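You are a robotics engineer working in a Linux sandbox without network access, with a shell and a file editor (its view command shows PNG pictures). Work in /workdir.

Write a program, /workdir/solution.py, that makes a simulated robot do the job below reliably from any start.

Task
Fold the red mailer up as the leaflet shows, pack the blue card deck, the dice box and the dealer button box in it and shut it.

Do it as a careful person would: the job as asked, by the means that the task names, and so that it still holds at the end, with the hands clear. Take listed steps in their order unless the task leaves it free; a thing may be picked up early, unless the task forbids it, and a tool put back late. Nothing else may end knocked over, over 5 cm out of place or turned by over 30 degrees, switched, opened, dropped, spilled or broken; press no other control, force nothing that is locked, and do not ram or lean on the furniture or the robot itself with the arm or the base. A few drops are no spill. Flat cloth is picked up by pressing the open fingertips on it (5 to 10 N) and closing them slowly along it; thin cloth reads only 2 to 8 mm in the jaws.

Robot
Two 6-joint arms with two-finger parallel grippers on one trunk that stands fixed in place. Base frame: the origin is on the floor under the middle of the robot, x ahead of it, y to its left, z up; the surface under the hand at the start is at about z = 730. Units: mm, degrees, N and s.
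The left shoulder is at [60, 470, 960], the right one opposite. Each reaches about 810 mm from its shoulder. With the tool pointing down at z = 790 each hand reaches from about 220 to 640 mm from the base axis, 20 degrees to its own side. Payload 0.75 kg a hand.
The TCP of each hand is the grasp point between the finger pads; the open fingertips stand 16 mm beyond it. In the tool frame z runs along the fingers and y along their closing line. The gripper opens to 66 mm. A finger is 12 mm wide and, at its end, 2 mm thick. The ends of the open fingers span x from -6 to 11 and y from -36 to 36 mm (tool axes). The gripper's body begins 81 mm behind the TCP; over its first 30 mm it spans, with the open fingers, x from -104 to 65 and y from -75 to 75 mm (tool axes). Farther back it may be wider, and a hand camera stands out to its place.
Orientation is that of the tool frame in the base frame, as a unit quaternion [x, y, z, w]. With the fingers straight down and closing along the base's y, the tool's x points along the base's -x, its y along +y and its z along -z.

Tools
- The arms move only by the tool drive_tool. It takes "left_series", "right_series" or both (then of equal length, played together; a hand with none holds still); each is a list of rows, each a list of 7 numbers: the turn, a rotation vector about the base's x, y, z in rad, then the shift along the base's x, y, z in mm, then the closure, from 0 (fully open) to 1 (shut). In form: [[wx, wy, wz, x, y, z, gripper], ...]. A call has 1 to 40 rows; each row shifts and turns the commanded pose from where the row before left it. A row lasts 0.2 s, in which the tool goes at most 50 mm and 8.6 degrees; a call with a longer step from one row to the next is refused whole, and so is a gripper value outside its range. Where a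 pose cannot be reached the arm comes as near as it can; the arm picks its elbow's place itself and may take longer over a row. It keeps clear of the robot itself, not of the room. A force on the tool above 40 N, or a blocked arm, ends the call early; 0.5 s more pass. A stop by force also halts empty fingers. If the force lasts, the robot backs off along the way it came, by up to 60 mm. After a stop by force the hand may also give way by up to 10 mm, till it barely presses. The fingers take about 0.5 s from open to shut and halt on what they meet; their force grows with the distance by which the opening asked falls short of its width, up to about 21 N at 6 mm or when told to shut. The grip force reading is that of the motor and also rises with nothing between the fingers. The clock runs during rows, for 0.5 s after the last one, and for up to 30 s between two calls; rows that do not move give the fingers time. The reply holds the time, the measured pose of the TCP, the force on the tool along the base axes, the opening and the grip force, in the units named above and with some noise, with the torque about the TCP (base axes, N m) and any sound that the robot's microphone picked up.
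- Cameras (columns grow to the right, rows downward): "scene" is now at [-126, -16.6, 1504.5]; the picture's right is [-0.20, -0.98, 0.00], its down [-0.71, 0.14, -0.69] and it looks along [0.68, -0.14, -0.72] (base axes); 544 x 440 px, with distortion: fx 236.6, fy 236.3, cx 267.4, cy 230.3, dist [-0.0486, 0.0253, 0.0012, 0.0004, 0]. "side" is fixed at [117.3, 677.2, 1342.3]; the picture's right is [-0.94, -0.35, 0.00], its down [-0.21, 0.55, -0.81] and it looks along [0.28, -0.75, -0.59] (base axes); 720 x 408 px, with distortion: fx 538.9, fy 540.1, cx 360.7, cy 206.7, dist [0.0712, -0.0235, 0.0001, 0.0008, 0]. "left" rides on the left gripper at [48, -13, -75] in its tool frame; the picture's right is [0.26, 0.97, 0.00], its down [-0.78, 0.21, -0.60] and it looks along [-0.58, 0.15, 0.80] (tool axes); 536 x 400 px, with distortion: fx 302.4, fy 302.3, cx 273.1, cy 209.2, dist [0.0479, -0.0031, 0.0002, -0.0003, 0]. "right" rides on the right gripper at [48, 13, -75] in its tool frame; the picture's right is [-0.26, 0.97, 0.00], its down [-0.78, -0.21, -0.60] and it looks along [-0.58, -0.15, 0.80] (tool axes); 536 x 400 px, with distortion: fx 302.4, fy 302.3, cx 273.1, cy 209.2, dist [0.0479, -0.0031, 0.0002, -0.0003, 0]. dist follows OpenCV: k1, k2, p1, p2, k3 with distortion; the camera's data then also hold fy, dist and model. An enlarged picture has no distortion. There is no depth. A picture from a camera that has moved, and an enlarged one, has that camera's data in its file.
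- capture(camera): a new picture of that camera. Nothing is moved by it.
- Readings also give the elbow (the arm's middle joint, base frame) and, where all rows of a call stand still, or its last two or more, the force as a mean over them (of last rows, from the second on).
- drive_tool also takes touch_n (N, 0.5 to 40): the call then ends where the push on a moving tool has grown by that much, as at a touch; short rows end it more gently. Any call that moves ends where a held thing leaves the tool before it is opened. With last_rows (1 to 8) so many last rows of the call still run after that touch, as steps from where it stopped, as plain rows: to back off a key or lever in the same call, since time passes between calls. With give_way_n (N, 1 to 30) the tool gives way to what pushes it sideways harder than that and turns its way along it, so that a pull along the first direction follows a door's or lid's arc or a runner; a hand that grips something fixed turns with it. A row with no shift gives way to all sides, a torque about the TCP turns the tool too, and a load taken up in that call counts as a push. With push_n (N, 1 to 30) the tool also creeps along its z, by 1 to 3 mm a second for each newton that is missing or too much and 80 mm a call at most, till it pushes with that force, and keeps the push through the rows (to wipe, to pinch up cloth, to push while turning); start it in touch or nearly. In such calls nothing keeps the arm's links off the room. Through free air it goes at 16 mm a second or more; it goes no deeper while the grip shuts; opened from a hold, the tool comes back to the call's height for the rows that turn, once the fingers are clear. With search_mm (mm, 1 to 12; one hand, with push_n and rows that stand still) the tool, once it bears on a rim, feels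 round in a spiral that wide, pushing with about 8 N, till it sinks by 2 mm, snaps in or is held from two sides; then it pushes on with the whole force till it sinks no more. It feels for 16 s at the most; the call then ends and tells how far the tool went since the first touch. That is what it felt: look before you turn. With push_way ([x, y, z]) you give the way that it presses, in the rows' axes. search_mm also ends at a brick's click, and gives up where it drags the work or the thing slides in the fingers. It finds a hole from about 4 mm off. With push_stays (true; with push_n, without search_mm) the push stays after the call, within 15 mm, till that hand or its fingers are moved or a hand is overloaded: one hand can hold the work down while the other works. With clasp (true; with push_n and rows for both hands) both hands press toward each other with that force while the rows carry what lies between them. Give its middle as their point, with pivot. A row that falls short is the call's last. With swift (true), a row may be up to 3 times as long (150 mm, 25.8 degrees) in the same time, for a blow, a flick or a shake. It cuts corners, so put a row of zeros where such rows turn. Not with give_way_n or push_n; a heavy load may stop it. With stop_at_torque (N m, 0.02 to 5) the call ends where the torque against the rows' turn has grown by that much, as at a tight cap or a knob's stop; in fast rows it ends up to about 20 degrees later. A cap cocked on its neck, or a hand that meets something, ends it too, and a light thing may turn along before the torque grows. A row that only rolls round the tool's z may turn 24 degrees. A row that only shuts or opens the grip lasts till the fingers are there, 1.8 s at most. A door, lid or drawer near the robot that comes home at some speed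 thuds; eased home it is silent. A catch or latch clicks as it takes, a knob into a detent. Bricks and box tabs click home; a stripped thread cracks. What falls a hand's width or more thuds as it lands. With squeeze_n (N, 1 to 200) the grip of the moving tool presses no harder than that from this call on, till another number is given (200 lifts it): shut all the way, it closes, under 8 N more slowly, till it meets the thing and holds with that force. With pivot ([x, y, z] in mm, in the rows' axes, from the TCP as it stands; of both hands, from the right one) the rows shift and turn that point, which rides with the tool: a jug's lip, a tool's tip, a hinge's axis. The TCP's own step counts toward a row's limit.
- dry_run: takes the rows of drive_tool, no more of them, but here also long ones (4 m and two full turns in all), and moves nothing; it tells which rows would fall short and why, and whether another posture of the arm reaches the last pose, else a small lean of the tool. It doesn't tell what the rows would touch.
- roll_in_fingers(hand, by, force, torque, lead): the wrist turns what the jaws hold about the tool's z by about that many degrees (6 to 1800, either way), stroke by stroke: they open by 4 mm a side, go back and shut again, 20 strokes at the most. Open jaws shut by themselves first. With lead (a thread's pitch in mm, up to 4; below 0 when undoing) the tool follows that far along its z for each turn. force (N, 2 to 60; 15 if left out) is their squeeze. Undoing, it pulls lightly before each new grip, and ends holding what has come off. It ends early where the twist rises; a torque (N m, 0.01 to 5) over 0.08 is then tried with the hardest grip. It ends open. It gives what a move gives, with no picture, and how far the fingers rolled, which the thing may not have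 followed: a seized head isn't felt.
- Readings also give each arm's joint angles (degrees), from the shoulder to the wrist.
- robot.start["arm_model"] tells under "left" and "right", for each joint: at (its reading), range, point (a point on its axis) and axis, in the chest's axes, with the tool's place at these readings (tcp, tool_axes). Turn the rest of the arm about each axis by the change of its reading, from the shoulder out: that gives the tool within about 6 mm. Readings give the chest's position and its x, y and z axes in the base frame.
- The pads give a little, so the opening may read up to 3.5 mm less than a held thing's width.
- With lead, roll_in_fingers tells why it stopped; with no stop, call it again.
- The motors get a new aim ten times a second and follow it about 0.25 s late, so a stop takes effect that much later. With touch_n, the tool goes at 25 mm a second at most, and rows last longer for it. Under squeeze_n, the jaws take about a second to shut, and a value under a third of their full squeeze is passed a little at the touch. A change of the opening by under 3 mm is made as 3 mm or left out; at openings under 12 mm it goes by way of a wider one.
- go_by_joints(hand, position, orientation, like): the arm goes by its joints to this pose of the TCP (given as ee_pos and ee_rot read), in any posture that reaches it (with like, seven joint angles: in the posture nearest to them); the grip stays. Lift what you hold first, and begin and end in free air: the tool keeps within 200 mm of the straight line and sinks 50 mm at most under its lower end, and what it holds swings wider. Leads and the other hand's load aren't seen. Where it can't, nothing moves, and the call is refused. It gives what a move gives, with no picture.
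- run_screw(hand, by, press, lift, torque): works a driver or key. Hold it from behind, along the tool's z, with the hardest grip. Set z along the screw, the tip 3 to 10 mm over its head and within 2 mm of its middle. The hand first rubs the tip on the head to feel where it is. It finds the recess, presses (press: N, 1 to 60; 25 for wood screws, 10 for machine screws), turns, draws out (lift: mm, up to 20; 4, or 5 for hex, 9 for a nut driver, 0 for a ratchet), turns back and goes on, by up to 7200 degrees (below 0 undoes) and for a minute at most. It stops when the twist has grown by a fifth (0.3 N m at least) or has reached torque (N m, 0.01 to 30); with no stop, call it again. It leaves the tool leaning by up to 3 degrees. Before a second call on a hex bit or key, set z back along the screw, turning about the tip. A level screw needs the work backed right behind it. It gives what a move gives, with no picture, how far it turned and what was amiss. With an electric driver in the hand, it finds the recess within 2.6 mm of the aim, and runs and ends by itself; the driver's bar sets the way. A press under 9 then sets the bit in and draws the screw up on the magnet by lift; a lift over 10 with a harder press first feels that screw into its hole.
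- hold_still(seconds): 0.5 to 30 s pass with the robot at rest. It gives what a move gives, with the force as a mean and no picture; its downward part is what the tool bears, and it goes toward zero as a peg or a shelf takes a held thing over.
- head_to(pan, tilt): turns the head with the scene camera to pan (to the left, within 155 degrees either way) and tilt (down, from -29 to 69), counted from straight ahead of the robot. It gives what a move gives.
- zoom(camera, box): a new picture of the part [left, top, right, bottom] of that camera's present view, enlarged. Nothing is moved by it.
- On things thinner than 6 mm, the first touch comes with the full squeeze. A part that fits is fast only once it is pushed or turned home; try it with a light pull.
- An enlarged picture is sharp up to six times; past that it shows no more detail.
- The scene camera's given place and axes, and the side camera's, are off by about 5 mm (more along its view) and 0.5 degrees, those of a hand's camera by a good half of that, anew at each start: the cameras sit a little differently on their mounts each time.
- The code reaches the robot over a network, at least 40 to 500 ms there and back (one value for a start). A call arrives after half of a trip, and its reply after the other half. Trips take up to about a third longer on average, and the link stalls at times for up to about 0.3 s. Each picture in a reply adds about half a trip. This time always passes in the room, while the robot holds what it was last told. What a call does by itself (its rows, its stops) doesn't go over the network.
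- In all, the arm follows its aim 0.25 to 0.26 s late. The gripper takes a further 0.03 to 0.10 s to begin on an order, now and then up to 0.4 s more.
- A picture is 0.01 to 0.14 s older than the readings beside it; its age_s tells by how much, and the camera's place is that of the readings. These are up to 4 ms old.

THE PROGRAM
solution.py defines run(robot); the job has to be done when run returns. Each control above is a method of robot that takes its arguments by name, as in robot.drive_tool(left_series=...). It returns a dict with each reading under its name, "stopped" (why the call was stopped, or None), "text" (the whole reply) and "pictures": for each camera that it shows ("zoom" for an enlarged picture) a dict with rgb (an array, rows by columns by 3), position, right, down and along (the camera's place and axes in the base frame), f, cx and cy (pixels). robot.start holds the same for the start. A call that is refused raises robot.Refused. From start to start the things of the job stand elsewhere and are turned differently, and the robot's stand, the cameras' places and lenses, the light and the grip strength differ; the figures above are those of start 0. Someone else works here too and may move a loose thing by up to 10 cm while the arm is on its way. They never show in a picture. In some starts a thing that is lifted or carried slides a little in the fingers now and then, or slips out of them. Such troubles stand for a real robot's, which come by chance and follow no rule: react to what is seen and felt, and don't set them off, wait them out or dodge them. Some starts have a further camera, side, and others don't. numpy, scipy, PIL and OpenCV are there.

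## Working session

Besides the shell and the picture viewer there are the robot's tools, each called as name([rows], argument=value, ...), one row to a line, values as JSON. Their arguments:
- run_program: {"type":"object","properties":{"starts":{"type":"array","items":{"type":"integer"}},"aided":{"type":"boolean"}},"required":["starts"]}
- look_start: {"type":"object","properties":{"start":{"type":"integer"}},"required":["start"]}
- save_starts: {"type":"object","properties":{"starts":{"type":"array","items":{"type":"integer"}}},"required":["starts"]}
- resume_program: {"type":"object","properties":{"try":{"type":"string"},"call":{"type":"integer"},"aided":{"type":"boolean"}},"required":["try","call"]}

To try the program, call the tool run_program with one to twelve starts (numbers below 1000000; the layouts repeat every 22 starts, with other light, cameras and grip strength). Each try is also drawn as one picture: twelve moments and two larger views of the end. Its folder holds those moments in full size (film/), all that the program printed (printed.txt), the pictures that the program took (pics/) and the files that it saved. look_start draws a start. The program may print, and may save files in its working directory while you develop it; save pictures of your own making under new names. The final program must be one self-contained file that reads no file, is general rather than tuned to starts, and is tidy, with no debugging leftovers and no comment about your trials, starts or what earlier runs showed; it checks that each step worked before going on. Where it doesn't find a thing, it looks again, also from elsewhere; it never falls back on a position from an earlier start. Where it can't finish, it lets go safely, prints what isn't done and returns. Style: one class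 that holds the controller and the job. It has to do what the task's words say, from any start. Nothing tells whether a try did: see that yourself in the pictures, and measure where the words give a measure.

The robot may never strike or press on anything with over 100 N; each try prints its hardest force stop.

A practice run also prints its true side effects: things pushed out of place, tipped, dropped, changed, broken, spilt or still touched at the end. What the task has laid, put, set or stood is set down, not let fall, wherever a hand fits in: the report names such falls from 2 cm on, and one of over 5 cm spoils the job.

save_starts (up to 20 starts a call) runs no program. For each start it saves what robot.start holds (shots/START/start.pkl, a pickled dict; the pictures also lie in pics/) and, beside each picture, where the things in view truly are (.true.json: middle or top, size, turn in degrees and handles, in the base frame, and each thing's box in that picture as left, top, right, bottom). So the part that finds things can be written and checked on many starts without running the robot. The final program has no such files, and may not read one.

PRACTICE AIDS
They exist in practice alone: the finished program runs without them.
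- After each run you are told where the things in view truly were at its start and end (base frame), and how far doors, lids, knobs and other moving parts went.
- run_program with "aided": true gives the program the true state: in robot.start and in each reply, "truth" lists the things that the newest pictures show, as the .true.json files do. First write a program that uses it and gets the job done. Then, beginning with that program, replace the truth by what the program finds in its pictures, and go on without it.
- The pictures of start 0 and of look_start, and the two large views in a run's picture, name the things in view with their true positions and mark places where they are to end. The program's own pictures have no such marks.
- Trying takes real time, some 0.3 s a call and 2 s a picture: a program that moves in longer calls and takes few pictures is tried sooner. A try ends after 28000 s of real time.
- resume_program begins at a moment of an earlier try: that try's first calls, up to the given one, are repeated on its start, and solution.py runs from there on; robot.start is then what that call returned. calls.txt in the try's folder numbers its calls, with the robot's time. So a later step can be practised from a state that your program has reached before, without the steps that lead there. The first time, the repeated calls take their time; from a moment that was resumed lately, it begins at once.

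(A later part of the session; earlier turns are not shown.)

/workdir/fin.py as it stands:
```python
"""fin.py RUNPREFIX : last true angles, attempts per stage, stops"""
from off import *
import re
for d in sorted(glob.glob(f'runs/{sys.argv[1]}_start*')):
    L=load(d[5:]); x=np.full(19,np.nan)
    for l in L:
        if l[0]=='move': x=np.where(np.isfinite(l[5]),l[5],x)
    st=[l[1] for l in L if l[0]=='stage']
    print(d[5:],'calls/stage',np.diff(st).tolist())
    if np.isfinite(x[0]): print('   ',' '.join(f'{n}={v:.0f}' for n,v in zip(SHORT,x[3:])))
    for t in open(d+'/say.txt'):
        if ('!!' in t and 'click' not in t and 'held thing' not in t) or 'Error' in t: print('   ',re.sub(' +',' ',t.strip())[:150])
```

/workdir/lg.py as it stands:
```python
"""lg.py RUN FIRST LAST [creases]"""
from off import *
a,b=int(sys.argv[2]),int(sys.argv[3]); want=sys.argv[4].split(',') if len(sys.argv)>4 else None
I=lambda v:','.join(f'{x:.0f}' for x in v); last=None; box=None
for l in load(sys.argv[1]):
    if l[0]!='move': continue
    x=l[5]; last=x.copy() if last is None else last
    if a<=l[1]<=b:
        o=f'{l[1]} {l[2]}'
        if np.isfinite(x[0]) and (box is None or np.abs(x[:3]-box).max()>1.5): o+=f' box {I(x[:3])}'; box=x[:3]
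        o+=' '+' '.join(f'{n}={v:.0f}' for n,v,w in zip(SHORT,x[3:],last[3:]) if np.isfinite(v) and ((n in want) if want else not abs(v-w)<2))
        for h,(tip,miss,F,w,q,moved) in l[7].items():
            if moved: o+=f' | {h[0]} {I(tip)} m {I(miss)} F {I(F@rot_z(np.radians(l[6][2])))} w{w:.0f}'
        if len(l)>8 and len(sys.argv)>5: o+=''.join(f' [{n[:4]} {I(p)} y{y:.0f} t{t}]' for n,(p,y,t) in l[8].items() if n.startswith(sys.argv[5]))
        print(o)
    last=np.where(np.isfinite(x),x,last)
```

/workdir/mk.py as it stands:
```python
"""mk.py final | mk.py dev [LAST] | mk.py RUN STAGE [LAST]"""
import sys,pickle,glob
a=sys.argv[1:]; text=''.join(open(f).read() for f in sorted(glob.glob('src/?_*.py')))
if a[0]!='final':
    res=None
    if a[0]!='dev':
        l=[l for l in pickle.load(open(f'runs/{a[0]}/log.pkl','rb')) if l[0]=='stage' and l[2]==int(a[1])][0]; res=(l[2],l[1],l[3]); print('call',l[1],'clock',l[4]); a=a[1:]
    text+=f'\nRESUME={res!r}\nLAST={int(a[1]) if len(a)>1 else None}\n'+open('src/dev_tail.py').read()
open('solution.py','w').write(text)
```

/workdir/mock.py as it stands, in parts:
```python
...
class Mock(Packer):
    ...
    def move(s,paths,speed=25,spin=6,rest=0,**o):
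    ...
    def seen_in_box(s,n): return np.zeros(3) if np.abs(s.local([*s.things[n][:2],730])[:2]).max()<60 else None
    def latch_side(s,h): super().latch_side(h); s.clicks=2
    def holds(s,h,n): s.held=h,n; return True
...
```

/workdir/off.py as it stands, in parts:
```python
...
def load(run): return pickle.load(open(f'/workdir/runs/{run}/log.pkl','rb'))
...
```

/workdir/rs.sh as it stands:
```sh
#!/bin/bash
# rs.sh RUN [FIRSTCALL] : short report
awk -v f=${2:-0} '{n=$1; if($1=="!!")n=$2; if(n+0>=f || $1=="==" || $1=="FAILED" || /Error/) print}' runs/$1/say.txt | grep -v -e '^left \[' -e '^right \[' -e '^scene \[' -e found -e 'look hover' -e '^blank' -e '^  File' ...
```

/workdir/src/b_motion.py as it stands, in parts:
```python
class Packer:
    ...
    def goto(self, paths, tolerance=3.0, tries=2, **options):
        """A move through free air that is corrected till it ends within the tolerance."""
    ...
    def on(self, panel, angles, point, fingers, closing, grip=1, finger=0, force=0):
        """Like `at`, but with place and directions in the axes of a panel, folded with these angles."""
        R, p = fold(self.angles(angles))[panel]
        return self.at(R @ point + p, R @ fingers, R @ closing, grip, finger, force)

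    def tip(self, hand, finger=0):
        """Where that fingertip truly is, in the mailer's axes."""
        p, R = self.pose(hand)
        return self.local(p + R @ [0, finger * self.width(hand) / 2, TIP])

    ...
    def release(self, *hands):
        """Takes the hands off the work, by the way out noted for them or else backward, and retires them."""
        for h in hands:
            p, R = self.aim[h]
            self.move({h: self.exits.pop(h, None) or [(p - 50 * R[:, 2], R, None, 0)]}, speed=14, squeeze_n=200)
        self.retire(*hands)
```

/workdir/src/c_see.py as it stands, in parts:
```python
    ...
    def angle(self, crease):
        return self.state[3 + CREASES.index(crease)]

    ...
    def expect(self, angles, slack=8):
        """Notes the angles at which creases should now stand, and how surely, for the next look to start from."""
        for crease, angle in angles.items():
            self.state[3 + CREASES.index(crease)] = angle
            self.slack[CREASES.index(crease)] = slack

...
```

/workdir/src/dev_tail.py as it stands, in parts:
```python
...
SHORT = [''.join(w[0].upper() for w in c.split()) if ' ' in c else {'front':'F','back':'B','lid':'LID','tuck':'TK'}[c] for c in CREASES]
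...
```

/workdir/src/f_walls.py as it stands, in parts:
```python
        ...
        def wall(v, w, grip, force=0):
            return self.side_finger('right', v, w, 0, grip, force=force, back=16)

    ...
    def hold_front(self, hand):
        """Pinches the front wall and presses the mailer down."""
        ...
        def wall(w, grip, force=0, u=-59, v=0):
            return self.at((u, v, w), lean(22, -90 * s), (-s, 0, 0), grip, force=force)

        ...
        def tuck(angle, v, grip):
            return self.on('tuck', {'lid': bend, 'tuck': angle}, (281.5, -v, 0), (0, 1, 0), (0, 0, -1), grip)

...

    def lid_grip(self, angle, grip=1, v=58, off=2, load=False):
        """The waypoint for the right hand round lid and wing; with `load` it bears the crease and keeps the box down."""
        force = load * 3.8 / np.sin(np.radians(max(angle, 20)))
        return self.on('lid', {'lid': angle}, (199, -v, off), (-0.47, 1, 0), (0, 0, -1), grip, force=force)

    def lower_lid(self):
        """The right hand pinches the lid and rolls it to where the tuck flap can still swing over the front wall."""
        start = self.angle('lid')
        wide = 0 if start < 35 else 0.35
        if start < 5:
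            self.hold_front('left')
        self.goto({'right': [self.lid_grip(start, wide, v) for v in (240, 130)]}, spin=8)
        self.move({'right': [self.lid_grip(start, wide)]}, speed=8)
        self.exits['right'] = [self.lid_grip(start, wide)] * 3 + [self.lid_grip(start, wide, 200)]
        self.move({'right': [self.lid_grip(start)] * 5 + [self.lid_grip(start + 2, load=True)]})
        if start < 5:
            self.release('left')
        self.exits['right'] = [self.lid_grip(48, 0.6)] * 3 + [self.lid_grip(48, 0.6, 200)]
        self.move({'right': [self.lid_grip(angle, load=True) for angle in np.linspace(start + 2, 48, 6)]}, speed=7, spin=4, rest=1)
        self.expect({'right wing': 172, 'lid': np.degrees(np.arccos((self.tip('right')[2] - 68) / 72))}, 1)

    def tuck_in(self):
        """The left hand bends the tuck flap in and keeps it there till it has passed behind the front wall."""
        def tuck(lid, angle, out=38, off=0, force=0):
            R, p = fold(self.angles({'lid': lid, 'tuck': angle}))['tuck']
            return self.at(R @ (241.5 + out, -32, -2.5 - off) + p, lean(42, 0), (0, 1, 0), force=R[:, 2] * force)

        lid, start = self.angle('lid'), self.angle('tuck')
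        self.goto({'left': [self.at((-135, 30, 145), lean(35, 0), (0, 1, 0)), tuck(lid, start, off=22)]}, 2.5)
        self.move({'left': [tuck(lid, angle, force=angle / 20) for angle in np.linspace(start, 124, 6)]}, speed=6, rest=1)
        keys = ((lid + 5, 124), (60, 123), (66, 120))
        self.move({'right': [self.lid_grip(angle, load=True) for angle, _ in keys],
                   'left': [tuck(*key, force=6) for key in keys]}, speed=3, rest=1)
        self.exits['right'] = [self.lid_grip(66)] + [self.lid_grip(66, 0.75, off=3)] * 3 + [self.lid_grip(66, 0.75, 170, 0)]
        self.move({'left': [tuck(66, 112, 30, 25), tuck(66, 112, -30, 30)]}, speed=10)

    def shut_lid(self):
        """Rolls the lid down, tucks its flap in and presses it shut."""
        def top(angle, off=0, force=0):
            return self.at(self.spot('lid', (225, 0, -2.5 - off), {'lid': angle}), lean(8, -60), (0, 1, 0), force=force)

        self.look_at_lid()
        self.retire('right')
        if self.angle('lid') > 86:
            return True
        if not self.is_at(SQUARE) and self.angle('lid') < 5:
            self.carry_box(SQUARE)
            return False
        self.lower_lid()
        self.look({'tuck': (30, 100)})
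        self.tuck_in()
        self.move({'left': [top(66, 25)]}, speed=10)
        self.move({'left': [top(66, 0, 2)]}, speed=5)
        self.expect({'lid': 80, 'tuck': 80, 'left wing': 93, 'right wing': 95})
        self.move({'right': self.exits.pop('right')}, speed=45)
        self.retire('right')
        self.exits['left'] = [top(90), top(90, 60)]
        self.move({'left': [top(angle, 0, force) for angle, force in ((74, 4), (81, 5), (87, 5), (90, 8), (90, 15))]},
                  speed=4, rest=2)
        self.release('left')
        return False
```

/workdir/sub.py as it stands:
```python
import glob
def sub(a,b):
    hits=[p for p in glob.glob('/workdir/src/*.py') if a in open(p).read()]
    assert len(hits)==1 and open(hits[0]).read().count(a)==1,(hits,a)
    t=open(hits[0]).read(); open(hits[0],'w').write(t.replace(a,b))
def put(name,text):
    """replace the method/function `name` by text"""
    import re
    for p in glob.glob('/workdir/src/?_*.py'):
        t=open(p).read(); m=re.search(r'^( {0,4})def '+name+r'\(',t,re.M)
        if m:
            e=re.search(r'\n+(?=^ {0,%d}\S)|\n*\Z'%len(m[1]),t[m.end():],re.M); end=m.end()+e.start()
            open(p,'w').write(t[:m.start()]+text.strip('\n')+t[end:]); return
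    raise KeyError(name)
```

View /workdir/runs/059_start0/film.png

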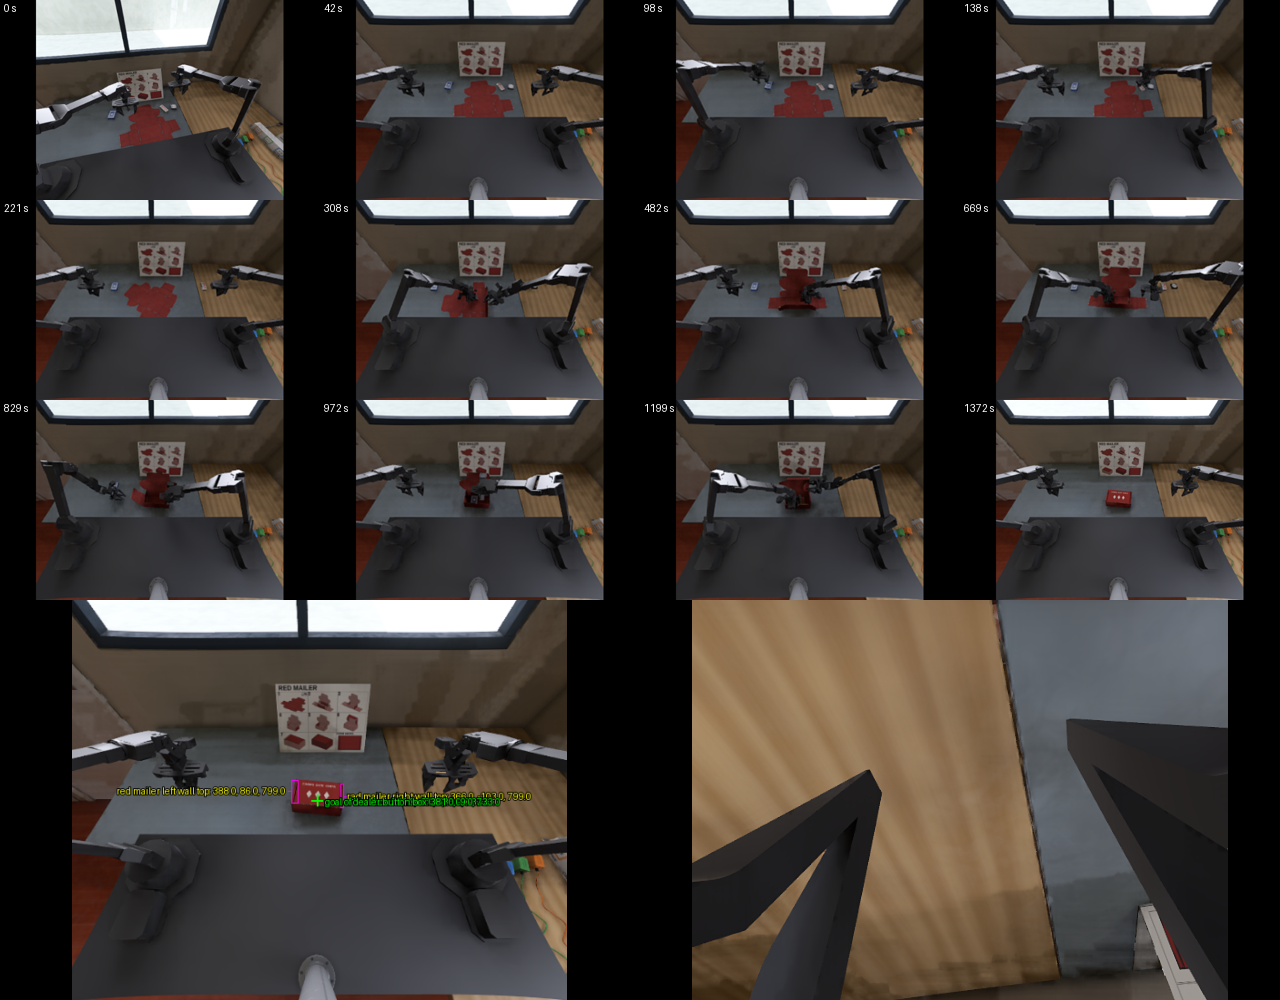

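```bash
cd /workdir && cp -r src old/src_059 && python lg.py 059_start7 454 490 LID,TK,RW,B | cut -c1-150; python - <<'E'
from sub import *
put('lid_grip','''    def lid_grip(self, angle, grip=0.8, v=60, off=-1.5, load=False):
        """The waypoint for the right hand's upper finger on the lid; with `load` it keeps the box down as well.

        The lower finger only leans on the wing, since a wing that is pinched flat for long stays bent too far."""
        force = load * 3.8 / np.sin(np.radians(max(angle, 30)))
        return self.on('lid', {'lid': angle}, (199, -v, off), (-0.47, 1, 0), (0, 0, -1), grip, 1, force)
''')
put('lower_lid','''    def lower_lid(self):
        """The right hand takes the lid and rolls it to where the tuck flap can still swing over the front wall."""
        start = self.angle('lid')
        wide, off = (0, -31) if start < 35 else (0.35, -19)
        if start < 5:
            self.hold_front('left')
        self.goto({'right': [self.lid_grip(start, wide, v, off) for v in (240, 130)]}, spin=8)
        self.move({'right': [self.lid_grip(start, wide, off=off)]}, speed=8)
        self.exits['right'] = [self.lid_grip(start, wide, off=off)] * 3 + [self.lid_grip(start, wide, 200, off)]
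        self.move({'right': [self.lid_grip(start)] * 5 + [self.lid_grip(start + 2, load=True)]})
        if start < 5:
            self.release('left')
        self.exits['right'] = [self.lid_grip(48, 0.6, off=-11)] * 3 + [self.lid_grip(48, 0.6, 200, -11)]
        self.move({'right': [self.lid_grip(angle, load=True) for angle in np.linspace(start + 2, 48, 6)]}, speed=7, spin=4, rest=1)
        self.expect({'right wing': 160, 'lid': np.degrees(np.arccos((self.tip('right', 1)[2] - 70) / 72))}, 1)
''')
sub("[self.lid_grip(66)] + [self.lid_grip(66, 0.75, off=3)] * 3 + [self.lid_grip(66, 0.75, 170, 0)]",
    "[self.lid_grip(66)] + [self.lid_grip(66, 0.72, off=-6)] * 2 + [self.lid_grip(66, 0.72, 170, -9)]")
sub("self.move({'right': self.exits.pop('right')}, speed=45)","self.move({'right': self.exits.pop('right')}, speed=20)")
E
python mk.py 059_start7 15
```

```text
455 look_at_lid box 365,2,-1 B=90 LID=-10 TK=58 RW=93 | r 58,-250,204 m 3,-0,-1 F 2,-1,2 w66
458 retire RW=93 | r -62,-402,186 m 3,1,2 F 6,1,2 w66
459 hold_front LID=-10 TK=58 RW=93 | l -60,2,105 m -1,2,-0 F -4,8,0 w30
461 hold_front B=90 | l -57,-0,43 m 2,-0,1 F 1,-1,3 w30
462 hold_front B=90 | l -56,-0,42 m 3,-0,1 F -1,5,23 w2
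463 lower_lid B=90 RW=93 | r 71,-129,142 m 1,1,1 F -8,-2,2 w66
464 lower_lid LID=-11 TK=58 RW=132 | r 71,-58,141 m 0,-0,0 F -8,-5,3 w66
465 lower_lid LID=-8 TK=58 RW=172 | r 70,-57,143 m 2,0,1 F 5,1,5 w6
466 release box 367,2,-1 B=90 LID=-8 TK=58 RW=172 | l -69,199,113 m 1,-1,-2 F 6,-6,-3 w30
467 retire B=90 LID=-8 TK=58 RW=172 | l -68,395,182 m 0,-1,-2 F -1,-2,-6 w30
468 lower_lid box 369,4,-2 B=91 LID=47 TK=58 RW=172 | r 4,-55,117 m -2,3,0 F 1,2,9 w6
471 tuck_in B=91 LID=47 TK=58 RW=172 | l -67,-32,152 m 1,-0,0 F -3,11,1 w0
472 tuck_in box 375,1,-3 B=91 LID=48 TK=117 RW=172 | l -34,-34,111 m -2,-2,0 F -8,10,4 w0
473 tuck_in box 389,-2,-6 B=91 LID=64 TK=106 RW=172 | l -37,-31,82 m 5,1,2 F -3,2,4 w0 | r 3,-62,97 m 8,-4,-1 F 6,3,6 w6
474 tuck_in B=91 LID=65 TK=105 RW=172 | l -74,-32,147 m 1,-1,-2 F 1,0,-5 w0
475 shut_lid B=91 LID=65 TK=105 RW=172 | l -17,1,133 m 0,0,-3 F 6,-11,-2 w0
476 shut_lid LID=65 TK=105 RW=172 | l -27,1,111 m 0,1,-2 F 2,-2,6 w0
477 shut_lid box 386,-6,-7 LID=66 TK=105 RW=104 | r -1,-171,99 m 4,-1,-1 F 4,1,-8 w17
478 retire LID=66 TK=104 RW=103 | r -63,-405,183 m 2,-2,-2 F 8,-1,0 w17
479 shut_lid LID=91 TK=88 RW=103 | l -40,5,61 m -2,5,-13 F 1,1,9 w0
480 release LID=91 TK=88 RW=103 | l -38,-0,129 m -1,-0,-4 F -1,-2,-5 w0
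481 retire RW=103 | l -79,393,181 m 1,-1,-3 F 6,-3,-0 w0
482 look_at_lid B=91 LID=91 TK=88 RW=103 | r 57,-251,203 m 2,-1,-2 F 1,-1,4 w66
485 retire RW=103 | r -38,-403,185 m 3,-1,1 F 6,1,0 w66
call 454 clock 1062.2
```

```bash
cd /workdir && python - <<'E'
from sub import *
sub("off=-1.5, load=False):","off=-1.5, load=False, brace=0):")
sub("force = load * 3.8 / np.sin(np.radians(max(angle, 30)))","force = (-brace, 0, -load * 3.8 / np.sin(np.radians(max(angle, 30))))")
sub("""        self.move({'left': [tuck(lid, angle, force=angle / 20) for angle in np.linspace(start, 124, 6)]}, speed=6, rest=1)
""","""        self.move({'right': [self.lid_grip(48, load=True, brace=brace) for brace in (0, 0, 0, 0, 1, 1, 2, 2, 3, 3, 4)],
                   'left': [tuck(lid, angle, force=angle / 20) for angle in np.linspace(start, 124, 6)]}, speed=6, rest=1)
""")
sub("[self.lid_grip(angle, load=True) for angle, _ in keys]","[self.lid_grip(angle, load=True, brace=5) for angle, _ in keys]")
sub("self.move({'left': [tuck(66, 112, 30, 25), tuck(66, 112, -30, 30)]}, speed=10)","self.move({'right': [self.lid_grip(66, load=True)], 'left': [tuck(66, 112, 30, 25), tuck(66, 112, -30, 30)]}, speed=10)")
E
python mk.py 059_start7 15
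```

```text
call 454 clock 1062.2
```

resume_program(try="059_start7", call=454, aided=true)

```text
start 7: the program ran to its end; ended at 1162 s after 33 calls; force stops 0; side effects: none; picture: runs/060_start7/film.png
truly, at the start (base frame, mm): red mailer middle [352.0, 54.0, 731.0], turned -130.0 degrees; blue card deck middle [563.0, 269.0, 739.0], turned 141.0 degrees; red mailer inside top [355.0, 51.0, 733.0], turned -130.0 degrees; dice box middle [571.0, -299.0, 739.0], turned -64.0 degrees; dealer button box middle [320.0, -342.0, 738.0], turned 137.0 degrees; red mailer right lid wing middle [423.0, -150.0, 731.0], turned to 0.0 degrees (shut 90.0, open 0.0); red mailer right back ear middle [345.0, -98.0, 731.0], turned to 0.0 degrees (shut 90.0, open 0.0); red mailer front wall middle [280.0, 113.0, 731.0], turned to 0.0 degrees (shut 90.0, open 0.0); red mailer right front ear middle [204.0, 19.0, 731.0], turned to -0.0 degrees (shut 90.0, open 0.0); red mailer right outer wall middle [268.0, -48.0, 731.0], turned to -0.0 degrees (shut 90.0, open 0.0); red mailer right inner wall middle [220.0, -106.0, 731.0], turned to 0.0 degrees (shut 90.0, open 0.0); red mailer right wall top middle [244.0, -77.0, 731.0], turned to 0.0 degrees (shut 90.0, open 0.0); red mailer back wall middle [424.0, -6.0, 731.0], turned to -0.0 degrees (shut 90.0, open 0.0); red mailer left front ear middle [359.0, 206.0, 731.0], turned to -0.0 degrees (shut 90.0, open 0.0); red mailer left outer wall middle [436.0, 156.0, 731.0], turned to -0.0 degrees (shut 90.0, open 0.0); red mailer lid middle [494.0, -64.0, 731.0], turned to -0.0 degrees (shut 90.0, open 0.0)
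truly, at the end (base frame, mm): red mailer middle [364.0, 7.0, 731.0], turned -104.0 degrees; blue card deck middle [372.0, 31.0, 742.0], turned 76.0 degrees; red mailer inside top [368.0, 6.0, 733.0], turned -104.0 degrees; dice box middle [358.0, -32.0, 742.0], turned -14.0 degrees; dealer button box middle [371.0, 33.0, 759.0], turned 166.0 degrees; red mailer left wall top middle [388.0, 99.0, 799.0], turned to 94.1 degrees (shut 90.0, open 0.0); red mailer left front ear middle [355.0, 107.0, 765.0], turned to 89.5 degrees (shut 90.0, open 0.0); red mailer right wall top middle [341.0, -86.0, 799.0], turned to 91.6 degrees (shut 90.0, open 0.0); red mailer left outer wall middle [388.0, 102.0, 766.0], turned to 89.6 degrees (shut 90.0, open 0.0); red mailer right outer wall middle [340.0, -89.0, 766.0], turned to 89.6 degrees (shut 90.0, open 0.0); red mailer left inner wall middle [387.0, 95.0, 766.0], turned to 85.3 degrees (shut 90.0, open 0.0); red mailer left lid wing middle [386.0, 91.0, 772.0], turned to 90.5 degrees (shut 90.0, open 0.0); red mailer right back ear middle [372.0, -93.0, 764.0], turned to 89.5 degrees (shut 90.0, open 0.0); red mailer right inner wall middle [342.0, -82.0, 766.0], turned to 87.8 degrees (shut 90.0, open 0.0); red mailer right front ear middle [309.0, -77.0, 765.0], turned to 89.5 degrees (shut 90.0, open 0.0); red mailer right lid wing middle [344.0, -77.0, 772.0], turned to 92.7 degrees (shut 90.0, open 0.0)
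truly, parts that move: red mailer right lid wing turns from 90 (shut) to 0 (open) degrees: 0 at the start, 0 to 172 on the way, 92.7 at the end; red mailer right back ear turns from 90 (shut) to 0 (open) degrees: 0 at the start, -16.2 to 159.1 on the way, 89.5 at the end; red mailer front wall turns from 90 (shut) to 0 (open) degrees: 0 at the start, 0 to 158.1 on the way, 89.2 at the end; red mailer right front ear turns from 90 (shut) to 0 (open) degrees: -0 at the start, -67.6 to 163.7 on the way, 89.5 at the end; red mailer right outer wall turns from 90 (shut) to 0 (open) degrees: -0 at the start, -0.1 to 90.3 on the way, 89.6 at the end; red mailer right inner wall turns from 90 (shut) to 0 (open) degrees: 0 at the start, -0.3 to 109.9 on the way, 87.8 at the end; red mailer right wall top turns from 90 (shut) to 0 (open) degrees: 0 at the start, -1.4 to 98.7 on the way, 91.6 at the end; red mailer back wall turns from 90 (shut) to 0 (open) degrees: -0 at the start, -0.1 to 143 on the way, 91.1 at the end
```

```bash
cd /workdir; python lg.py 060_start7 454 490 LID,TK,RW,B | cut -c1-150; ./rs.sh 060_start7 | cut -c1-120
```

```text
455 look_at_lid box 365,2,-1 B=90 LID=-10 TK=58 RW=93 | r 58,-250,203 m 3,0,-2 F 3,-1,1 w66
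458 retire RW=93 | r -62,-402,185 m 3,1,1 F 7,1,1 w66
459 hold_front LID=-10 TK=58 RW=93 | l -60,2,104 m -1,2,-1 F -5,9,1 w30
461 hold_front B=90 | l -56,-0,43 m 3,-0,1 F 1,-0,3 w30
462 hold_front B=90 | l -58,-0,41 m 1,-0,0 F -4,8,22 w2
463 lower_lid B=90 RW=93 | r 71,-130,141 m 1,0,1 F -7,-3,3 w66
464 lower_lid LID=-11 TK=58 RW=131 | r 72,-61,142 m 2,-1,1 F -8,-6,4 w66
465 lower_lid LID=-10 TK=58 RW=160 | r 67,-63,134 m 2,-3,-7 F 8,3,-2 w13
466 release B=90 LID=-10 TK=58 RW=159 | l -70,198,114 m 0,-2,-1 F 4,-6,-4 w30
467 retire B=90 LID=-10 TK=58 RW=159 | l -68,394,184 m 1,-2,-0 F 2,-1,-4 w30
468 lower_lid box 359,4,-4 B=91 LID=36 TK=58 RW=156 | r 9,-64,111 m 5,-4,-4 F 3,1,6 w14
470 tuck_in B=91 LID=37 TK=58 RW=156 | l -52,-32,183 m 1,-0,1 F -3,10,0 w0
472 move box 355,9,-7 B=91 LID=39 TK=133 RW=154 | l -31,-30,111 m 0,2,-0 F -8,9,2 w0 | r 6,-63,111 m 2,-3,-3 F 3,-2,-0 w14
472 tuck_in B=91 LID=39 TK=133 RW=154 | l -31,-30,111 m 0,2,-0 F -8,9,2 w0 | r 6,-63,111 m 2,-3,-3 F 3,-2,-0 w14
474 move box 365,7,-14 B=91 LID=61 TK=130 RW=153 | l -41,-30,79 m 1,2,-1 F -2,-6,-3 w0 | r -6,-61,92 m 1,-1,-3 F 6,3,-4 w14
474 tuck_in B=91 LID=61 TK=130 RW=153 | l -41,-30,79 m 1,2,-1 F -2,-6,-3 w0 | r -6,-61,92 m 1,-1,-3 F 6,3,-4 w14
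475 tuck_in B=91 LID=61 TK=106 RW=153 | l -71,-29,146 m 3,3,-3 F 1,-1,-6 w0 | r -7,-61,92 m 0,-1,-3 F 4,3,-3 w14
476 shut_lid B=91 LID=61 TK=106 RW=153 | l -13,4,134 m 4,4,-2 F 8,-12,-1 w0
478 move B=91 LID=63 TK=106 RW=154 | l -26,2,113 m 2,2,-0 F 2,-0,-2 w0
478 shut_lid B=91 LID=63 TK=106 RW=154 | l -26,2,113 m 2,2,-0 F 2,-0,-2 w0
479 shut_lid LID=63 TK=106 RW=93 | r -4,-170,97 m 1,-0,-3 F 2,2,-7 w18
480 retire B=91 LID=63 TK=106 RW=93 | r -39,-405,180 m -0,-1,-5 F 6,-1,-1 w18
481 shut_lid LID=91 TK=88 RW=93 | l -39,6,62 m -1,5,-11 F 2,-1,10 w0
482 release B=91 LID=91 TK=89 RW=93 | l -38,1,129 m -2,1,-5 F 0,-1,-5 w0
483 retire RW=93 | l -86,391,181 m -1,0,-3 F 7,-3,-1 w0
484 look_at_lid B=91 LID=91 TK=89 RW=93 | r 55,-250,200 m 0,-0,-5 F 4,-1,0 w66
487 retire RW=93 | r 33,-412,181 m 1,-0,-3 F 6,3,1 w66
== 15 shutting the lid call 454 real 0
 457 t1067 look_at_lid [0.84] [367.1 2.9 -0.3] err [2.1 0.9 0.7] F=89 B=89 LID=-9 TK=57 LFE=90 LBE=90 LW=92 LO=90 LT=87(
 469 t1107 shut_lid [0.74] [360.9 4.6 -3.6] err [1.9 0.6 0.4] F=89 B=89 LID=48(+12) TK=26(-31) LFE=90 LBE=90 LW=80(-10) 
 !! 471 tuck_in 1537 ['stopped in row 11 (right hand): the held thing left the tool; the commanded pose is now the measu
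 !! 473 tuck_in 1540 ['stopped in row 13 (right hand): the held thing left the tool; the commanded pose is now the measu
 !! 477 shut_lid 1561 ['stopped in row 6 (right hand): the held thing left the tool; the commanded pose is now the measu
 486 t1155 look_at_lid [0.83] [366.4 7.9 -13.6] err [2.4 0.9 0.4] F=89 B=89 LID=93 TK=83(-5) LFE=90 LBE=90 LW=93 LO=90 L
== END call 487 real 59
```

```bash
cd /workdir && python - <<'E'
from sub import *
put('lid_grip','''    def lid_grip(self, angle, grip=1, v=63, load=False, brace=0):
        """The waypoint for the right hand round lid and wing; with `load` it bears the crease and keeps the box down.

        The jaws slant, since a wing that is pinched flat for long stays bent too far."""
        force = (-brace, 0, -load * 3.8 / np.sin(np.radians(max(angle, 20))))
        return self.on('lid', {'lid': angle}, (199, -v, 3.5), (-0.47, 1, 0.42), (0, 0, -1), grip, force=force)
''')
put('lower_lid','''    def lower_lid(self):
        """The right hand pinches the lid and rolls it to where the tuck flap can still swing over the front wall."""
        start = self.angle('lid')
        wide = 0 if start < 35 else 0.35
        if start < 5:
            self.hold_front('left')
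        self.goto({'right': [self.lid_grip(start, wide, v) for v in (240, 130)]}, spin=8)
        self.move({'right': [self.lid_grip(start, wide)]}, speed=8)
        self.exits['right'] = [self.lid_grip(start, wide)] * 3 + [self.lid_grip(start, wide, 200)]
        self.move({'right': [self.lid_grip(start)] * 7 + [self.lid_grip(start + 2, load=True)]}, squeeze_n=12)
        if start < 5:
            self.release('left')
        self.exits['right'] = [self.lid_grip(48, 0.6)] * 3 + [self.lid_grip(48, 0.6, 200)]
        self.move({'right': [self.lid_grip(angle, load=True) for angle in np.linspace(start + 2, 48, 6)]}, speed=7, spin=4, rest=1)
        self.expect({'right wing': 160, 'lid': np.degrees(np.arccos((self.tip('right')[2] - 67) / 72))}, 1)
''')
sub("[self.lid_grip(66)] + [self.lid_grip(66, 0.72, off=-6)] * 2 + [self.lid_grip(66, 0.72, 170, -9)]",
    "[self.lid_grip(66)] + [self.lid_grip(66, 0.72)] * 3 + [self.lid_grip(66, 0.72, 170)]")
sub("self.move({'right': self.exits.pop('right')}, speed=20)","self.move({'right': self.exits.pop('right')}, speed=20, squeeze_n=200)")
sub("(241.5 + out, -32, -2.5 - off)","(241.5 + out, -44, -2.5 - off)")
sub("(0, 0, 0, 0, 1, 1, 2, 2, 3, 3, 4)","(0, 0, 0, 0, 0, 1, 1, 2, 2, 3, 3)")
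sub("load=True, brace=5)","load=True, brace=4)")
E
sed -i "s/    def latch_side(s,h): super().latch_side(h); s.clicks=2/&\n    def shut_lid(s):\n        r=super().shut_lid(); s.expect({'lid':90}); return r/" mock.py; python mock.py 6 15 16 | cut -c1-220; python mk.py 059_start7 15
```

```text
== 15 shutting the lid [358.   0.   0.] t 899
  tuck_in:1540 r[42,28,124,130,39,-40] l[78,48,71,-48,61,102] hands=5
  tuck_in:1543 r[42,28,124,130,39,-40] l[81,41,71,-45,69,99] hands=16
== end [358.   0.   0.] t 988
call 454 clock 1062.2
```

```bash
cd /workdir && for b in -10 -20 -30; do sed -i -E "s/\+ p, lean\(42, -?[0-9]+\), \(0, 1, 0\)/+ p, lean(42, $b), (0, 1, 0)/" src/f_walls.py; echo $b; python mock.py 6 15 16 | grep -v == | cut -c1-220; done
```

```text
-10
  tuck_in:1540 r[42,28,124,130,39,-40] l[77,44,79,-52,51,107] hands=16
-20
-30
  tuck_in:1540 r[42,28,124,130,39,-40] l[74,37,92,-60,32,115] l:rail-tuck=-1
  tuck_in:1543 r[42,28,124,130,39,-40] l[77,29,93,-51,39,106] l:rail-tuck=5
```

```bash
cd /workdir && sed -i -E "s/\+ p, lean\(42, -?[0-9]+\), \(0, 1, 0\)/+ p, lean(42, -16), (0, 1, 0)/" src/f_walls.py; python mock.py 6 15 16 | grep -v == | cut -c1-220; python mk.py 059_start7 15
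```

```text
call 454 clock 1062.2
```

resume_program(try="059_start7", call=454, aided=true)

```text
start 7: the program ran to its end; ended at 1164 s after 34 calls; force stops 0; side effects: none; picture: runs/061_start7/film.png
truly, at the start (base frame, mm): red mailer middle [352.0, 54.0, 731.0], turned -130.0 degrees; blue card deck middle [563.0, 269.0, 739.0], turned 141.0 degrees; red mailer inside top [355.0, 51.0, 733.0], turned -130.0 degrees; dice box middle [571.0, -299.0, 739.0], turned -64.0 degrees; dealer button box middle [320.0, -342.0, 738.0], turned 137.0 degrees; red mailer right lid wing middle [423.0, -150.0, 731.0], turned to 0.0 degrees (shut 90.0, open 0.0); red mailer right back ear middle [345.0, -98.0, 731.0], turned to 0.0 degrees (shut 90.0, open 0.0); red mailer front wall middle [280.0, 113.0, 731.0], turned to 0.0 degrees (shut 90.0, open 0.0); red mailer right front ear middle [204.0, 19.0, 731.0], turned to -0.0 degrees (shut 90.0, open 0.0); red mailer right outer wall middle [268.0, -48.0, 731.0], turned to -0.0 degrees (shut 90.0, open 0.0); red mailer right inner wall middle [220.0, -106.0, 731.0], turned to 0.0 degrees (shut 90.0, open 0.0); red mailer right wall top middle [244.0, -77.0, 731.0], turned to 0.0 degrees (shut 90.0, open 0.0); red mailer back wall middle [424.0, -6.0, 731.0], turned to -0.0 degrees (shut 90.0, open 0.0); red mailer left front ear middle [359.0, 206.0, 731.0], turned to -0.0 degrees (shut 90.0, open 0.0); red mailer left outer wall middle [436.0, 156.0, 731.0], turned to -0.0 degrees (shut 90.0, open 0.0); red mailer lid middle [494.0, -64.0, 731.0], turned to -0.0 degrees (shut 90.0, open 0.0)
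truly, at the end (base frame, mm): red mailer middle [346.0, -14.0, 731.0], turned -73.0 degrees; blue card deck middle [343.0, 12.0, 742.0], turned 107.0 degrees; dealer button box middle [341.0, 15.0, 759.0], turned -163.0 degrees; red mailer right wall top middle [374.0, -105.0, 799.0], turned to 91.4 degrees (shut 90.0, open 0.0); red mailer right outer wall middle [375.0, -108.0, 766.0], turned to 89.6 degrees (shut 90.0, open 0.0); red mailer left wall top middle [319.0, 77.0, 799.0], turned to 93.9 degrees (shut 90.0, open 0.0); red mailer right inner wall middle [373.0, -101.0, 766.0], turned to 88.0 degrees (shut 90.0, open 0.0); red mailer right lid wing middle [371.0, -91.0, 773.0], turned to 103.2 degrees (shut 90.0, open 0.0); red mailer left outer wall middle [318.0, 81.0, 766.0], turned to 89.6 degrees (shut 90.0, open 0.0); red mailer left inner wall middle [320.0, 74.0, 766.0], turned to 85.5 degrees (shut 90.0, open 0.0); red mailer left lid wing middle [322.0, 70.0, 772.0], turned to 90.5 degrees (shut 90.0, open 0.0); red mailer left front ear middle [287.0, 68.0, 765.0], turned to 89.5 degrees (shut 90.0, open 0.0); red mailer front wall middle [289.0, -31.0, 765.0], turned to 89.2 degrees (shut 90.0, open 0.0); red mailer tuck flap middle [292.0, -30.0, 764.0], turned to 88.4 degrees (shut 90.0, open 0.0); red mailer lid middle [347.0, -14.0, 797.0], turned to 91.2 degrees (shut 90.0, open 0.0); blue charger middle [35.0, -672.0, 747.0], turned -108.0 degrees
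truly, parts that move: red mailer right lid wing turns from 90 (shut) to 0 (open) degrees: 0 at the start, 0 to 172 on the way, 103.2 at the end; red mailer right back ear turns from 90 (shut) to 0 (open) degrees: 0 at the start, 0 to 0 on the way, 0 at the end; red mailer front wall turns from 90 (shut) to 0 (open) degrees: 0 at the start, 0 to 90.7 on the way, 89.2 at the end; red mailer right front ear turns from 90 (shut) to 0 (open) degrees: -0 at the start, -0 to 89.5 on the way, 89.5 at the end; red mailer right outer wall turns from 90 (shut) to 0 (open) degrees: -0 at the start, -0 to 89.6 on the way, 89.6 at the end; red mailer right inner wall turns from 90 (shut) to 0 (open) degrees: 0 at the start, 0 to 88 on the way, 88 at the end; red mailer right wall top turns from 90 (shut) to 0 (open) degrees: 0 at the start, 0 to 91.7 on the way, 91.4 at the end; red mailer back wall turns from 90 (shut) to 0 (open) degrees: -0 at the start, -0 to 91.1 on the way, 91.1 at the end
```

```bash
cd /workdir && python lg.py 061_start7 462 490 LID,TK,RW | cut -c1-150; ./rs.sh 061_start7 | cut -c1-120
```

```text
462 hold_front box 365,2,-1 LID=-10 | l -59,-1,41 m 0,-1,0 F -4,8,21 w2
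463 lower_lid RW=93 | r 71,-129,144 m 2,1,3 F -8,-4,4 w66
464 lower_lid RW=93 | r 71,-130,140 m 2,0,-1 F 8,2,-2 w66
465 lower_lid LID=-10 TK=58 RW=115 | r 69,-66,141 m 0,-3,-0 F -11,-6,3 w66
466 lower_lid LID=-13 TK=58 RW=170 | r 71,-63,140 m 5,0,-1 F 11,7,3 w9
467 release box 349,-11,9 LID=-15 TK=58 RW=172 | l -71,197,114 m -1,-3,-1 F 6,-6,-4 w30
468 retire LID=-15 TK=58 RW=172 | l -70,395,183 m -1,-2,-1 F -0,-2,-5 w30
469 lower_lid box 351,-3,12 LID=38 TK=58 RW=172 | r 10,-65,121 m 4,-2,5 F 5,-2,5 w6
472 tuck_in LID=39 TK=58 RW=172 | l -55,-46,176 m 1,-2,1 F 0,8,1 w0
473 tuck_in LID=39 TK=58 RW=172 | l -55,-43,172 m 1,1,-3 F 0,-15,-2 w0
474 tuck_in LID=39 TK=58 RW=172 | l -56,-43,175 m 0,1,-0 F -0,-2,-5 w0
475 tuck_in box 346,-7,18 LID=42 TK=116 RW=172 | l -33,-46,122 m -6,-2,3 F -6,-1,5 w0 | r 9,-65,118 m 4,-2,2 F -0,-2,9 w7
476 tuck_in box 348,-5,18 LID=60 TK=127 RW=171 | l -39,-44,84 m 4,0,4 F -4,-1,3 w0 | r -2,-65,100 m 4,-2,3 F 4,-2,9 w8
477 tuck_in LID=61 TK=106 RW=169 | l -76,-44,149 m -2,-0,-0 F 0,-1,-4 w0 | r -3,-65,98 m 3,-2,1 F -1,-1,10 w9
478 shut_lid LID=61 TK=106 RW=169 | l -16,-0,136 m 1,-0,0 F 4,-15,-1 w0
479 shut_lid LID=62 TK=106 RW=168 | l -29,-0,114 m -1,-0,1 F 1,-1,4 w0
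480 shut_lid box 347,-15,17 LID=61 TK=106 RW=103 | r -6,-172,94 m 1,-2,-3 F 8,2,-6 w18
481 retire LID=61 TK=106 RW=103 | r -135,-378,183 m -0,-0,-1 F 7,-1,1 w18
482 shut_lid LID=91 TK=88 RW=103 | l -40,5,62 m -2,5,-12 F 2,-2,8 w0
483 release LID=91 TK=88 RW=103 | l -40,-0,133 m -3,-0,-1 F -0,-2,-6 w0
484 retire TK=88 RW=103 | l 32,403,186 m -1,-1,2 F 7,-4,0 w0
485 look_at_lid LID=91 TK=88 RW=103 | r 54,-251,202 m -1,-1,-3 F 2,-2,3 w66
488 retire LID=91 TK=88 RW=103 | r -162,-355,183 m 0,-1,-1 F 7,-1,0 w66
== 15 shutting the lid call 454 real 0
 457 t1067 look_at_lid [0.84] [367.3 2.9 -0.3] err [2.3 0.9 0.7] F=89 B=89 LID=-9 TK=57 LFE=90 LBE=90 LW=92 LO=90 LT=87(
 471 t1114 shut_lid [0.57, 0.59] [352.8 -2.5 12.1] err [1.8 0.5 0.1] F=89 B=89 LID=42(+4) TK=56 LFE=90 LBE=90 LW=92 LO=9
 487 t1158 look_at_lid [0.8] [348.6 -13.1 17.5] err [2.6 0.9 0.5] F=89 B=89 LID=93 TK=84(-5) LFE=90 LBE=90 LW=93 LO=90 L
== END call 488 real 125
```

```bash
cd /workdir; python - <<'E'
from off import *
for run,k in (('060_start7','RW'),('059_start7','RW'),('059_start7','LW'),('059_start0','RW'),('059_start0','LW'),('059_start12','RW'),('059_start12','LW'),('059_start2','LW'),('058_start9','TK')):
    i=3+SHORT.index(k); last=None; o=[]
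    for l in load(run):
        if l[0]=='move' and np.isfinite(l[5][i]) and l[5][i]>20 and (last is None or abs(l[5][i]-last)>0.05):
            last=l[5][i]; o.append(f'{l[4]:.1f}s:{last:.1f}')
    print(run,k,' '.join(o[:24]))
E
```

```text
060_start7 RW 1067.3s:92.7 1091.2s:130.9 1093.3s:159.8 1099.6s:159.3 1107.4s:156.1 1113.3s:155.5 1119.9s:154.4 1125.0s:153.1 1127.9s:153.4 1134.0s:153.5 1136.5s:92.7
059_start7 RW 996.3s:149.4 998.2s:172.0 1014.2s:92.7 1092.4s:132.0 1095.3s:172.0 1132.7s:103.6 1136.2s:103.3 1140.1s:103.2
059_start7 LW 1040.5s:145.8 1042.4s:172.0 1058.3s:90.6 1132.7s:90.5
059_start0 RW 1131.3s:32.3 1133.4s:27.4 1198.5s:135.1 1200.6s:172.0 1217.4s:92.5 1301.0s:133.7 1304.2s:172.0 1345.9s:103.6 1349.6s:103.3 1353.6s:103.2
059_start0 LW 1245.6s:149.8 1247.7s:172.0 1264.9s:93.7 1319.0s:93.6 1353.6s:93.5
059_start12 RW 1028.9s:31.2 1030.7s:25.4 1095.6s:135.1 1097.5s:172.0 1113.7s:92.0 1123.5s:91.9 1191.2s:133.6 1193.8s:172.0 1231.8s:103.6 1235.2s:103.3 1239.1s:103.2
059_start12 LW 1139.6s:149.2 1141.4s:172.0 1158.1s:93.2 1225.6s:93.1
059_start2 LW 1015.8s:146.6 1017.6s:172.0 1033.6s:92.2 1109.8s:92.1
058_start9 TK 328.0s:33.0 943.3s:61.0 964.0s:57.4 1011.5s:73.7 1025.6s:61.5 1057.4s:74.6 1071.1s:63.9 1097.2s:63.7 1115.8s:63.3 1147.6s:74.5 1161.5s:65.4 1193.3s:75.0 1207.1s:66.0 1229.0s:65.9 1239.2s:76.8 1256.4s:66.4 1303.8s:66.3 1335.8s:66.4 1396.7s:66.3
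```

```bash
cd /workdir && python - <<'E'
from sub import *
put('lid_grip','''    def lid_grip(self, angle, grip=0.8, v=61, load=False, brace=0):
        """The waypoint for the right hand round lid and wing; with `load` it bears the crease and keeps the box down."""
        force = (-brace, 0, -load * 3.8 / np.sin(np.radians(max(angle, 20))))
        return self.on('lid', {'lid': angle}, (199, -v, 2 if grip == 1 else 5), (-0.47, 1, 0), (0, 0, -1), grip, force=force)
''')
put('lower_lid','''    def lower_lid(self):
        """The right hand rolls the lid to where the tuck flap can still swing over the front wall.

        It pinches hard only for that moment, since a wing that is pressed flat for long stays bent too far."""
        start = self.angle('lid')
        wide = 0 if start < 35 else 0.35
        if start < 5:
            self.hold_front('left')
        self.goto({'right': [self.lid_grip(start, wide, v) for v in (240, 130)]}, spin=8)
        self.move({'right': [self.lid_grip(start, wide)]}, speed=8)
        self.exits['right'] = [self.lid_grip(start, wide)] * 3 + [self.lid_grip(start, wide, 200)]
        self.move({'right': [self.lid_grip(start)] * 3})
        if start < 5:
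            self.release('left')
        self.exits['right'] = [self.lid_grip(48, 0.6)] * 3 + [self.lid_grip(48, 0.6, 200)]
        roll = [self.lid_grip(angle, 1, load=True) for angle in (*np.linspace(start, 48, 9), 48)]
        self.move({'right': [self.lid_grip(start, 1), *roll, self.lid_grip(48, load=True)]}, spin=8, rest=1)
        self.expect({'right wing': 158, 'lid': np.degrees(np.arccos((self.tip('right', 1)[2] - 70) / 72))}, 3)
''')
sub("self.move({'right': self.exits.pop('right')}, speed=20, squeeze_n=200)","self.move({'right': self.exits.pop('right')}, speed=20)")
sub("[self.lid_grip(66)] + [self.lid_grip(66, 0.72)] * 3 + [self.lid_grip(66, 0.72, 170)]","[self.lid_grip(66, 0.72)] * 2 + [self.lid_grip(66, 0.72, 170)]")
sub("(0, 0, 0, 0, 0, 1, 1, 2, 2, 3, 3)","(0, 0, 0, 0, 0, 0, 1, 1, 1, 2, 2)")
sub("load=True, brace=4)","load=True, brace=3)")
E
python mock.py 6 15 16 | grep -v == | cut -c1-220; python mk.py 059_start7 15
```

```text
call 454 clock 1062.2
```

resume_program(try="059_start7", call=454, aided=true)

```text
start 7: the program ran to its end; ended at 1158 s after 35 calls; force stops 0; side effects: none; picture: runs/062_start7/film.png
truly, at the start (base frame, mm): red mailer middle [352.0, 54.0, 731.0], turned -130.0 degrees; blue card deck middle [563.0, 269.0, 739.0], turned 141.0 degrees; red mailer inside top [355.0, 51.0, 733.0], turned -130.0 degrees; dice box middle [571.0, -299.0, 739.0], turned -64.0 degrees; dealer button box middle [320.0, -342.0, 738.0], turned 137.0 degrees; red mailer right lid wing middle [423.0, -150.0, 731.0], turned to 0.0 degrees (shut 90.0, open 0.0); red mailer right back ear middle [345.0, -98.0, 731.0], turned to 0.0 degrees (shut 90.0, open 0.0); red mailer front wall middle [280.0, 113.0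, 731.0], turned to 0.0 degrees (shut 90.0, open 0.0); red mailer right front ear middle [204.0, 19.0, 731.0], turned to -0.0 degrees (shut 90.0, open 0.0); red mailer right outer wall middle [268.0, -48.0, 731.0], turned to -0.0 degrees (shut 90.0, open 0.0); red mailer right inner wall middle [220.0, -106.0, 731.0], turned to 0.0 degrees (shut 90.0, open 0.0); red mailer right wall top middle [244.0, -77.0, 731.0], turned to 0.0 degrees (shut 90.0, open 0.0); red mailer back wall middle [424.0, -6.0, 731.0], turned to -0.0 degrees (shut 90.0, open 0.0); red mailer left front ear middle [359.0, 206.0, 731.0], turned to -0.0 degrees (shut 90.0, open 0.0); red mailer left outer wall middle [436.0, 156.0, 731.0], turned to -0.0 degrees (shut 90.0, open 0.0); red mailer lid middle [494.0, -64.0, 731.0], turned to -0.0 degrees (shut 90.0, open 0.0)
truly, at the end (base frame, mm): red mailer middle [371.0, 3.0, 731.0], turned -93.0 degrees; blue card deck middle [374.0, 27.0, 742.0], turned 87.0 degrees; dealer button box middle [373.0, 30.0, 759.0], turned 177.0 degrees; red mailer left wall top middle [376.0, 98.0, 799.0], turned to 93.9 degrees (shut 90.0, open 0.0); red mailer right wall top middle [365.0, -92.0, 799.0], turned to 91.4 degrees (shut 90.0, open 0.0); red mailer left front ear middle [343.0, 100.0, 765.0], turned to 89.5 degrees (shut 90.0, open 0.0); red mailer left outer wall middle [377.0, 102.0, 766.0], turned to 89.6 degrees (shut 90.0, open 0.0); red mailer right outer wall middle [365.0, -95.0, 766.0], turned to 89.6 degrees (shut 90.0, open 0.0); red mailer left inner wall middle [376.0, 95.0, 766.0], turned to 85.5 degrees (shut 90.0, open 0.0); red mailer right front ear middle [332.0, -90.0, 765.0], turned to 89.5 degrees (shut 90.0, open 0.0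); red mailer left lid wing middle [377.0, 90.0, 772.0], turned to 90.5 degrees (shut 90.0, open 0.0); red mailer right inner wall middle [365.0, -88.0, 766.0], turned to 88.0 degrees (shut 90.0, open 0.0); red mailer right lid wing middle [367.0, -80.0, 772.0], turned to 98.8 degrees (shut 90.0, open 0.0); blue charger middle [35.0, -672.0, 747.0], turned -108.0 degrees; red mailer lid middle [371.0, 3.0, 797.0], turned to 91.2 degrees (shut 90.0, open 0.0); red mailer front wall middle [311.0, 7.0, 765.0], turned to 89.2 degrees (shut 90.0, open 0.0)
truly, parts that move: red mailer right lid wing turns from 90 (shut) to 0 (open) degrees: 0 at the start, 0 to 160.4 on the way, 98.8 at the end; red mailer right back ear turns from 90 (shut) to 0 (open) degrees: 0 at the start, 0 to 0 on the way, 0 at the end; red mailer front wall turns from 90 (shut) to 0 (open) degrees: 0 at the start, 0 to 90.4 on the way, 89.2 at the end; red mailer right front ear turns from 90 (shut) to 0 (open) degrees: -0 at the start, -0 to 89.5 on the way, 89.5 at the end; red mailer right outer wall turns from 90 (shut) to 0 (open) degrees: -0 at the start, -0 to 89.6 on the way, 89.6 at the end; red mailer right inner wall turns from 90 (shut) to 0 (open) degrees: 0 at the start, 0 to 88 on the way, 88 at the end; red mailer right wall top turns from 90 (shut) to 0 (open) degrees: 0 at the start, 0 to 91.7 on the way, 91.4 at the end; red mailer back wall turns from 90 (shut) to 0 (open) degrees: -0 at the start, -0 to 91.1 on the way, 91.1 at the end
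```

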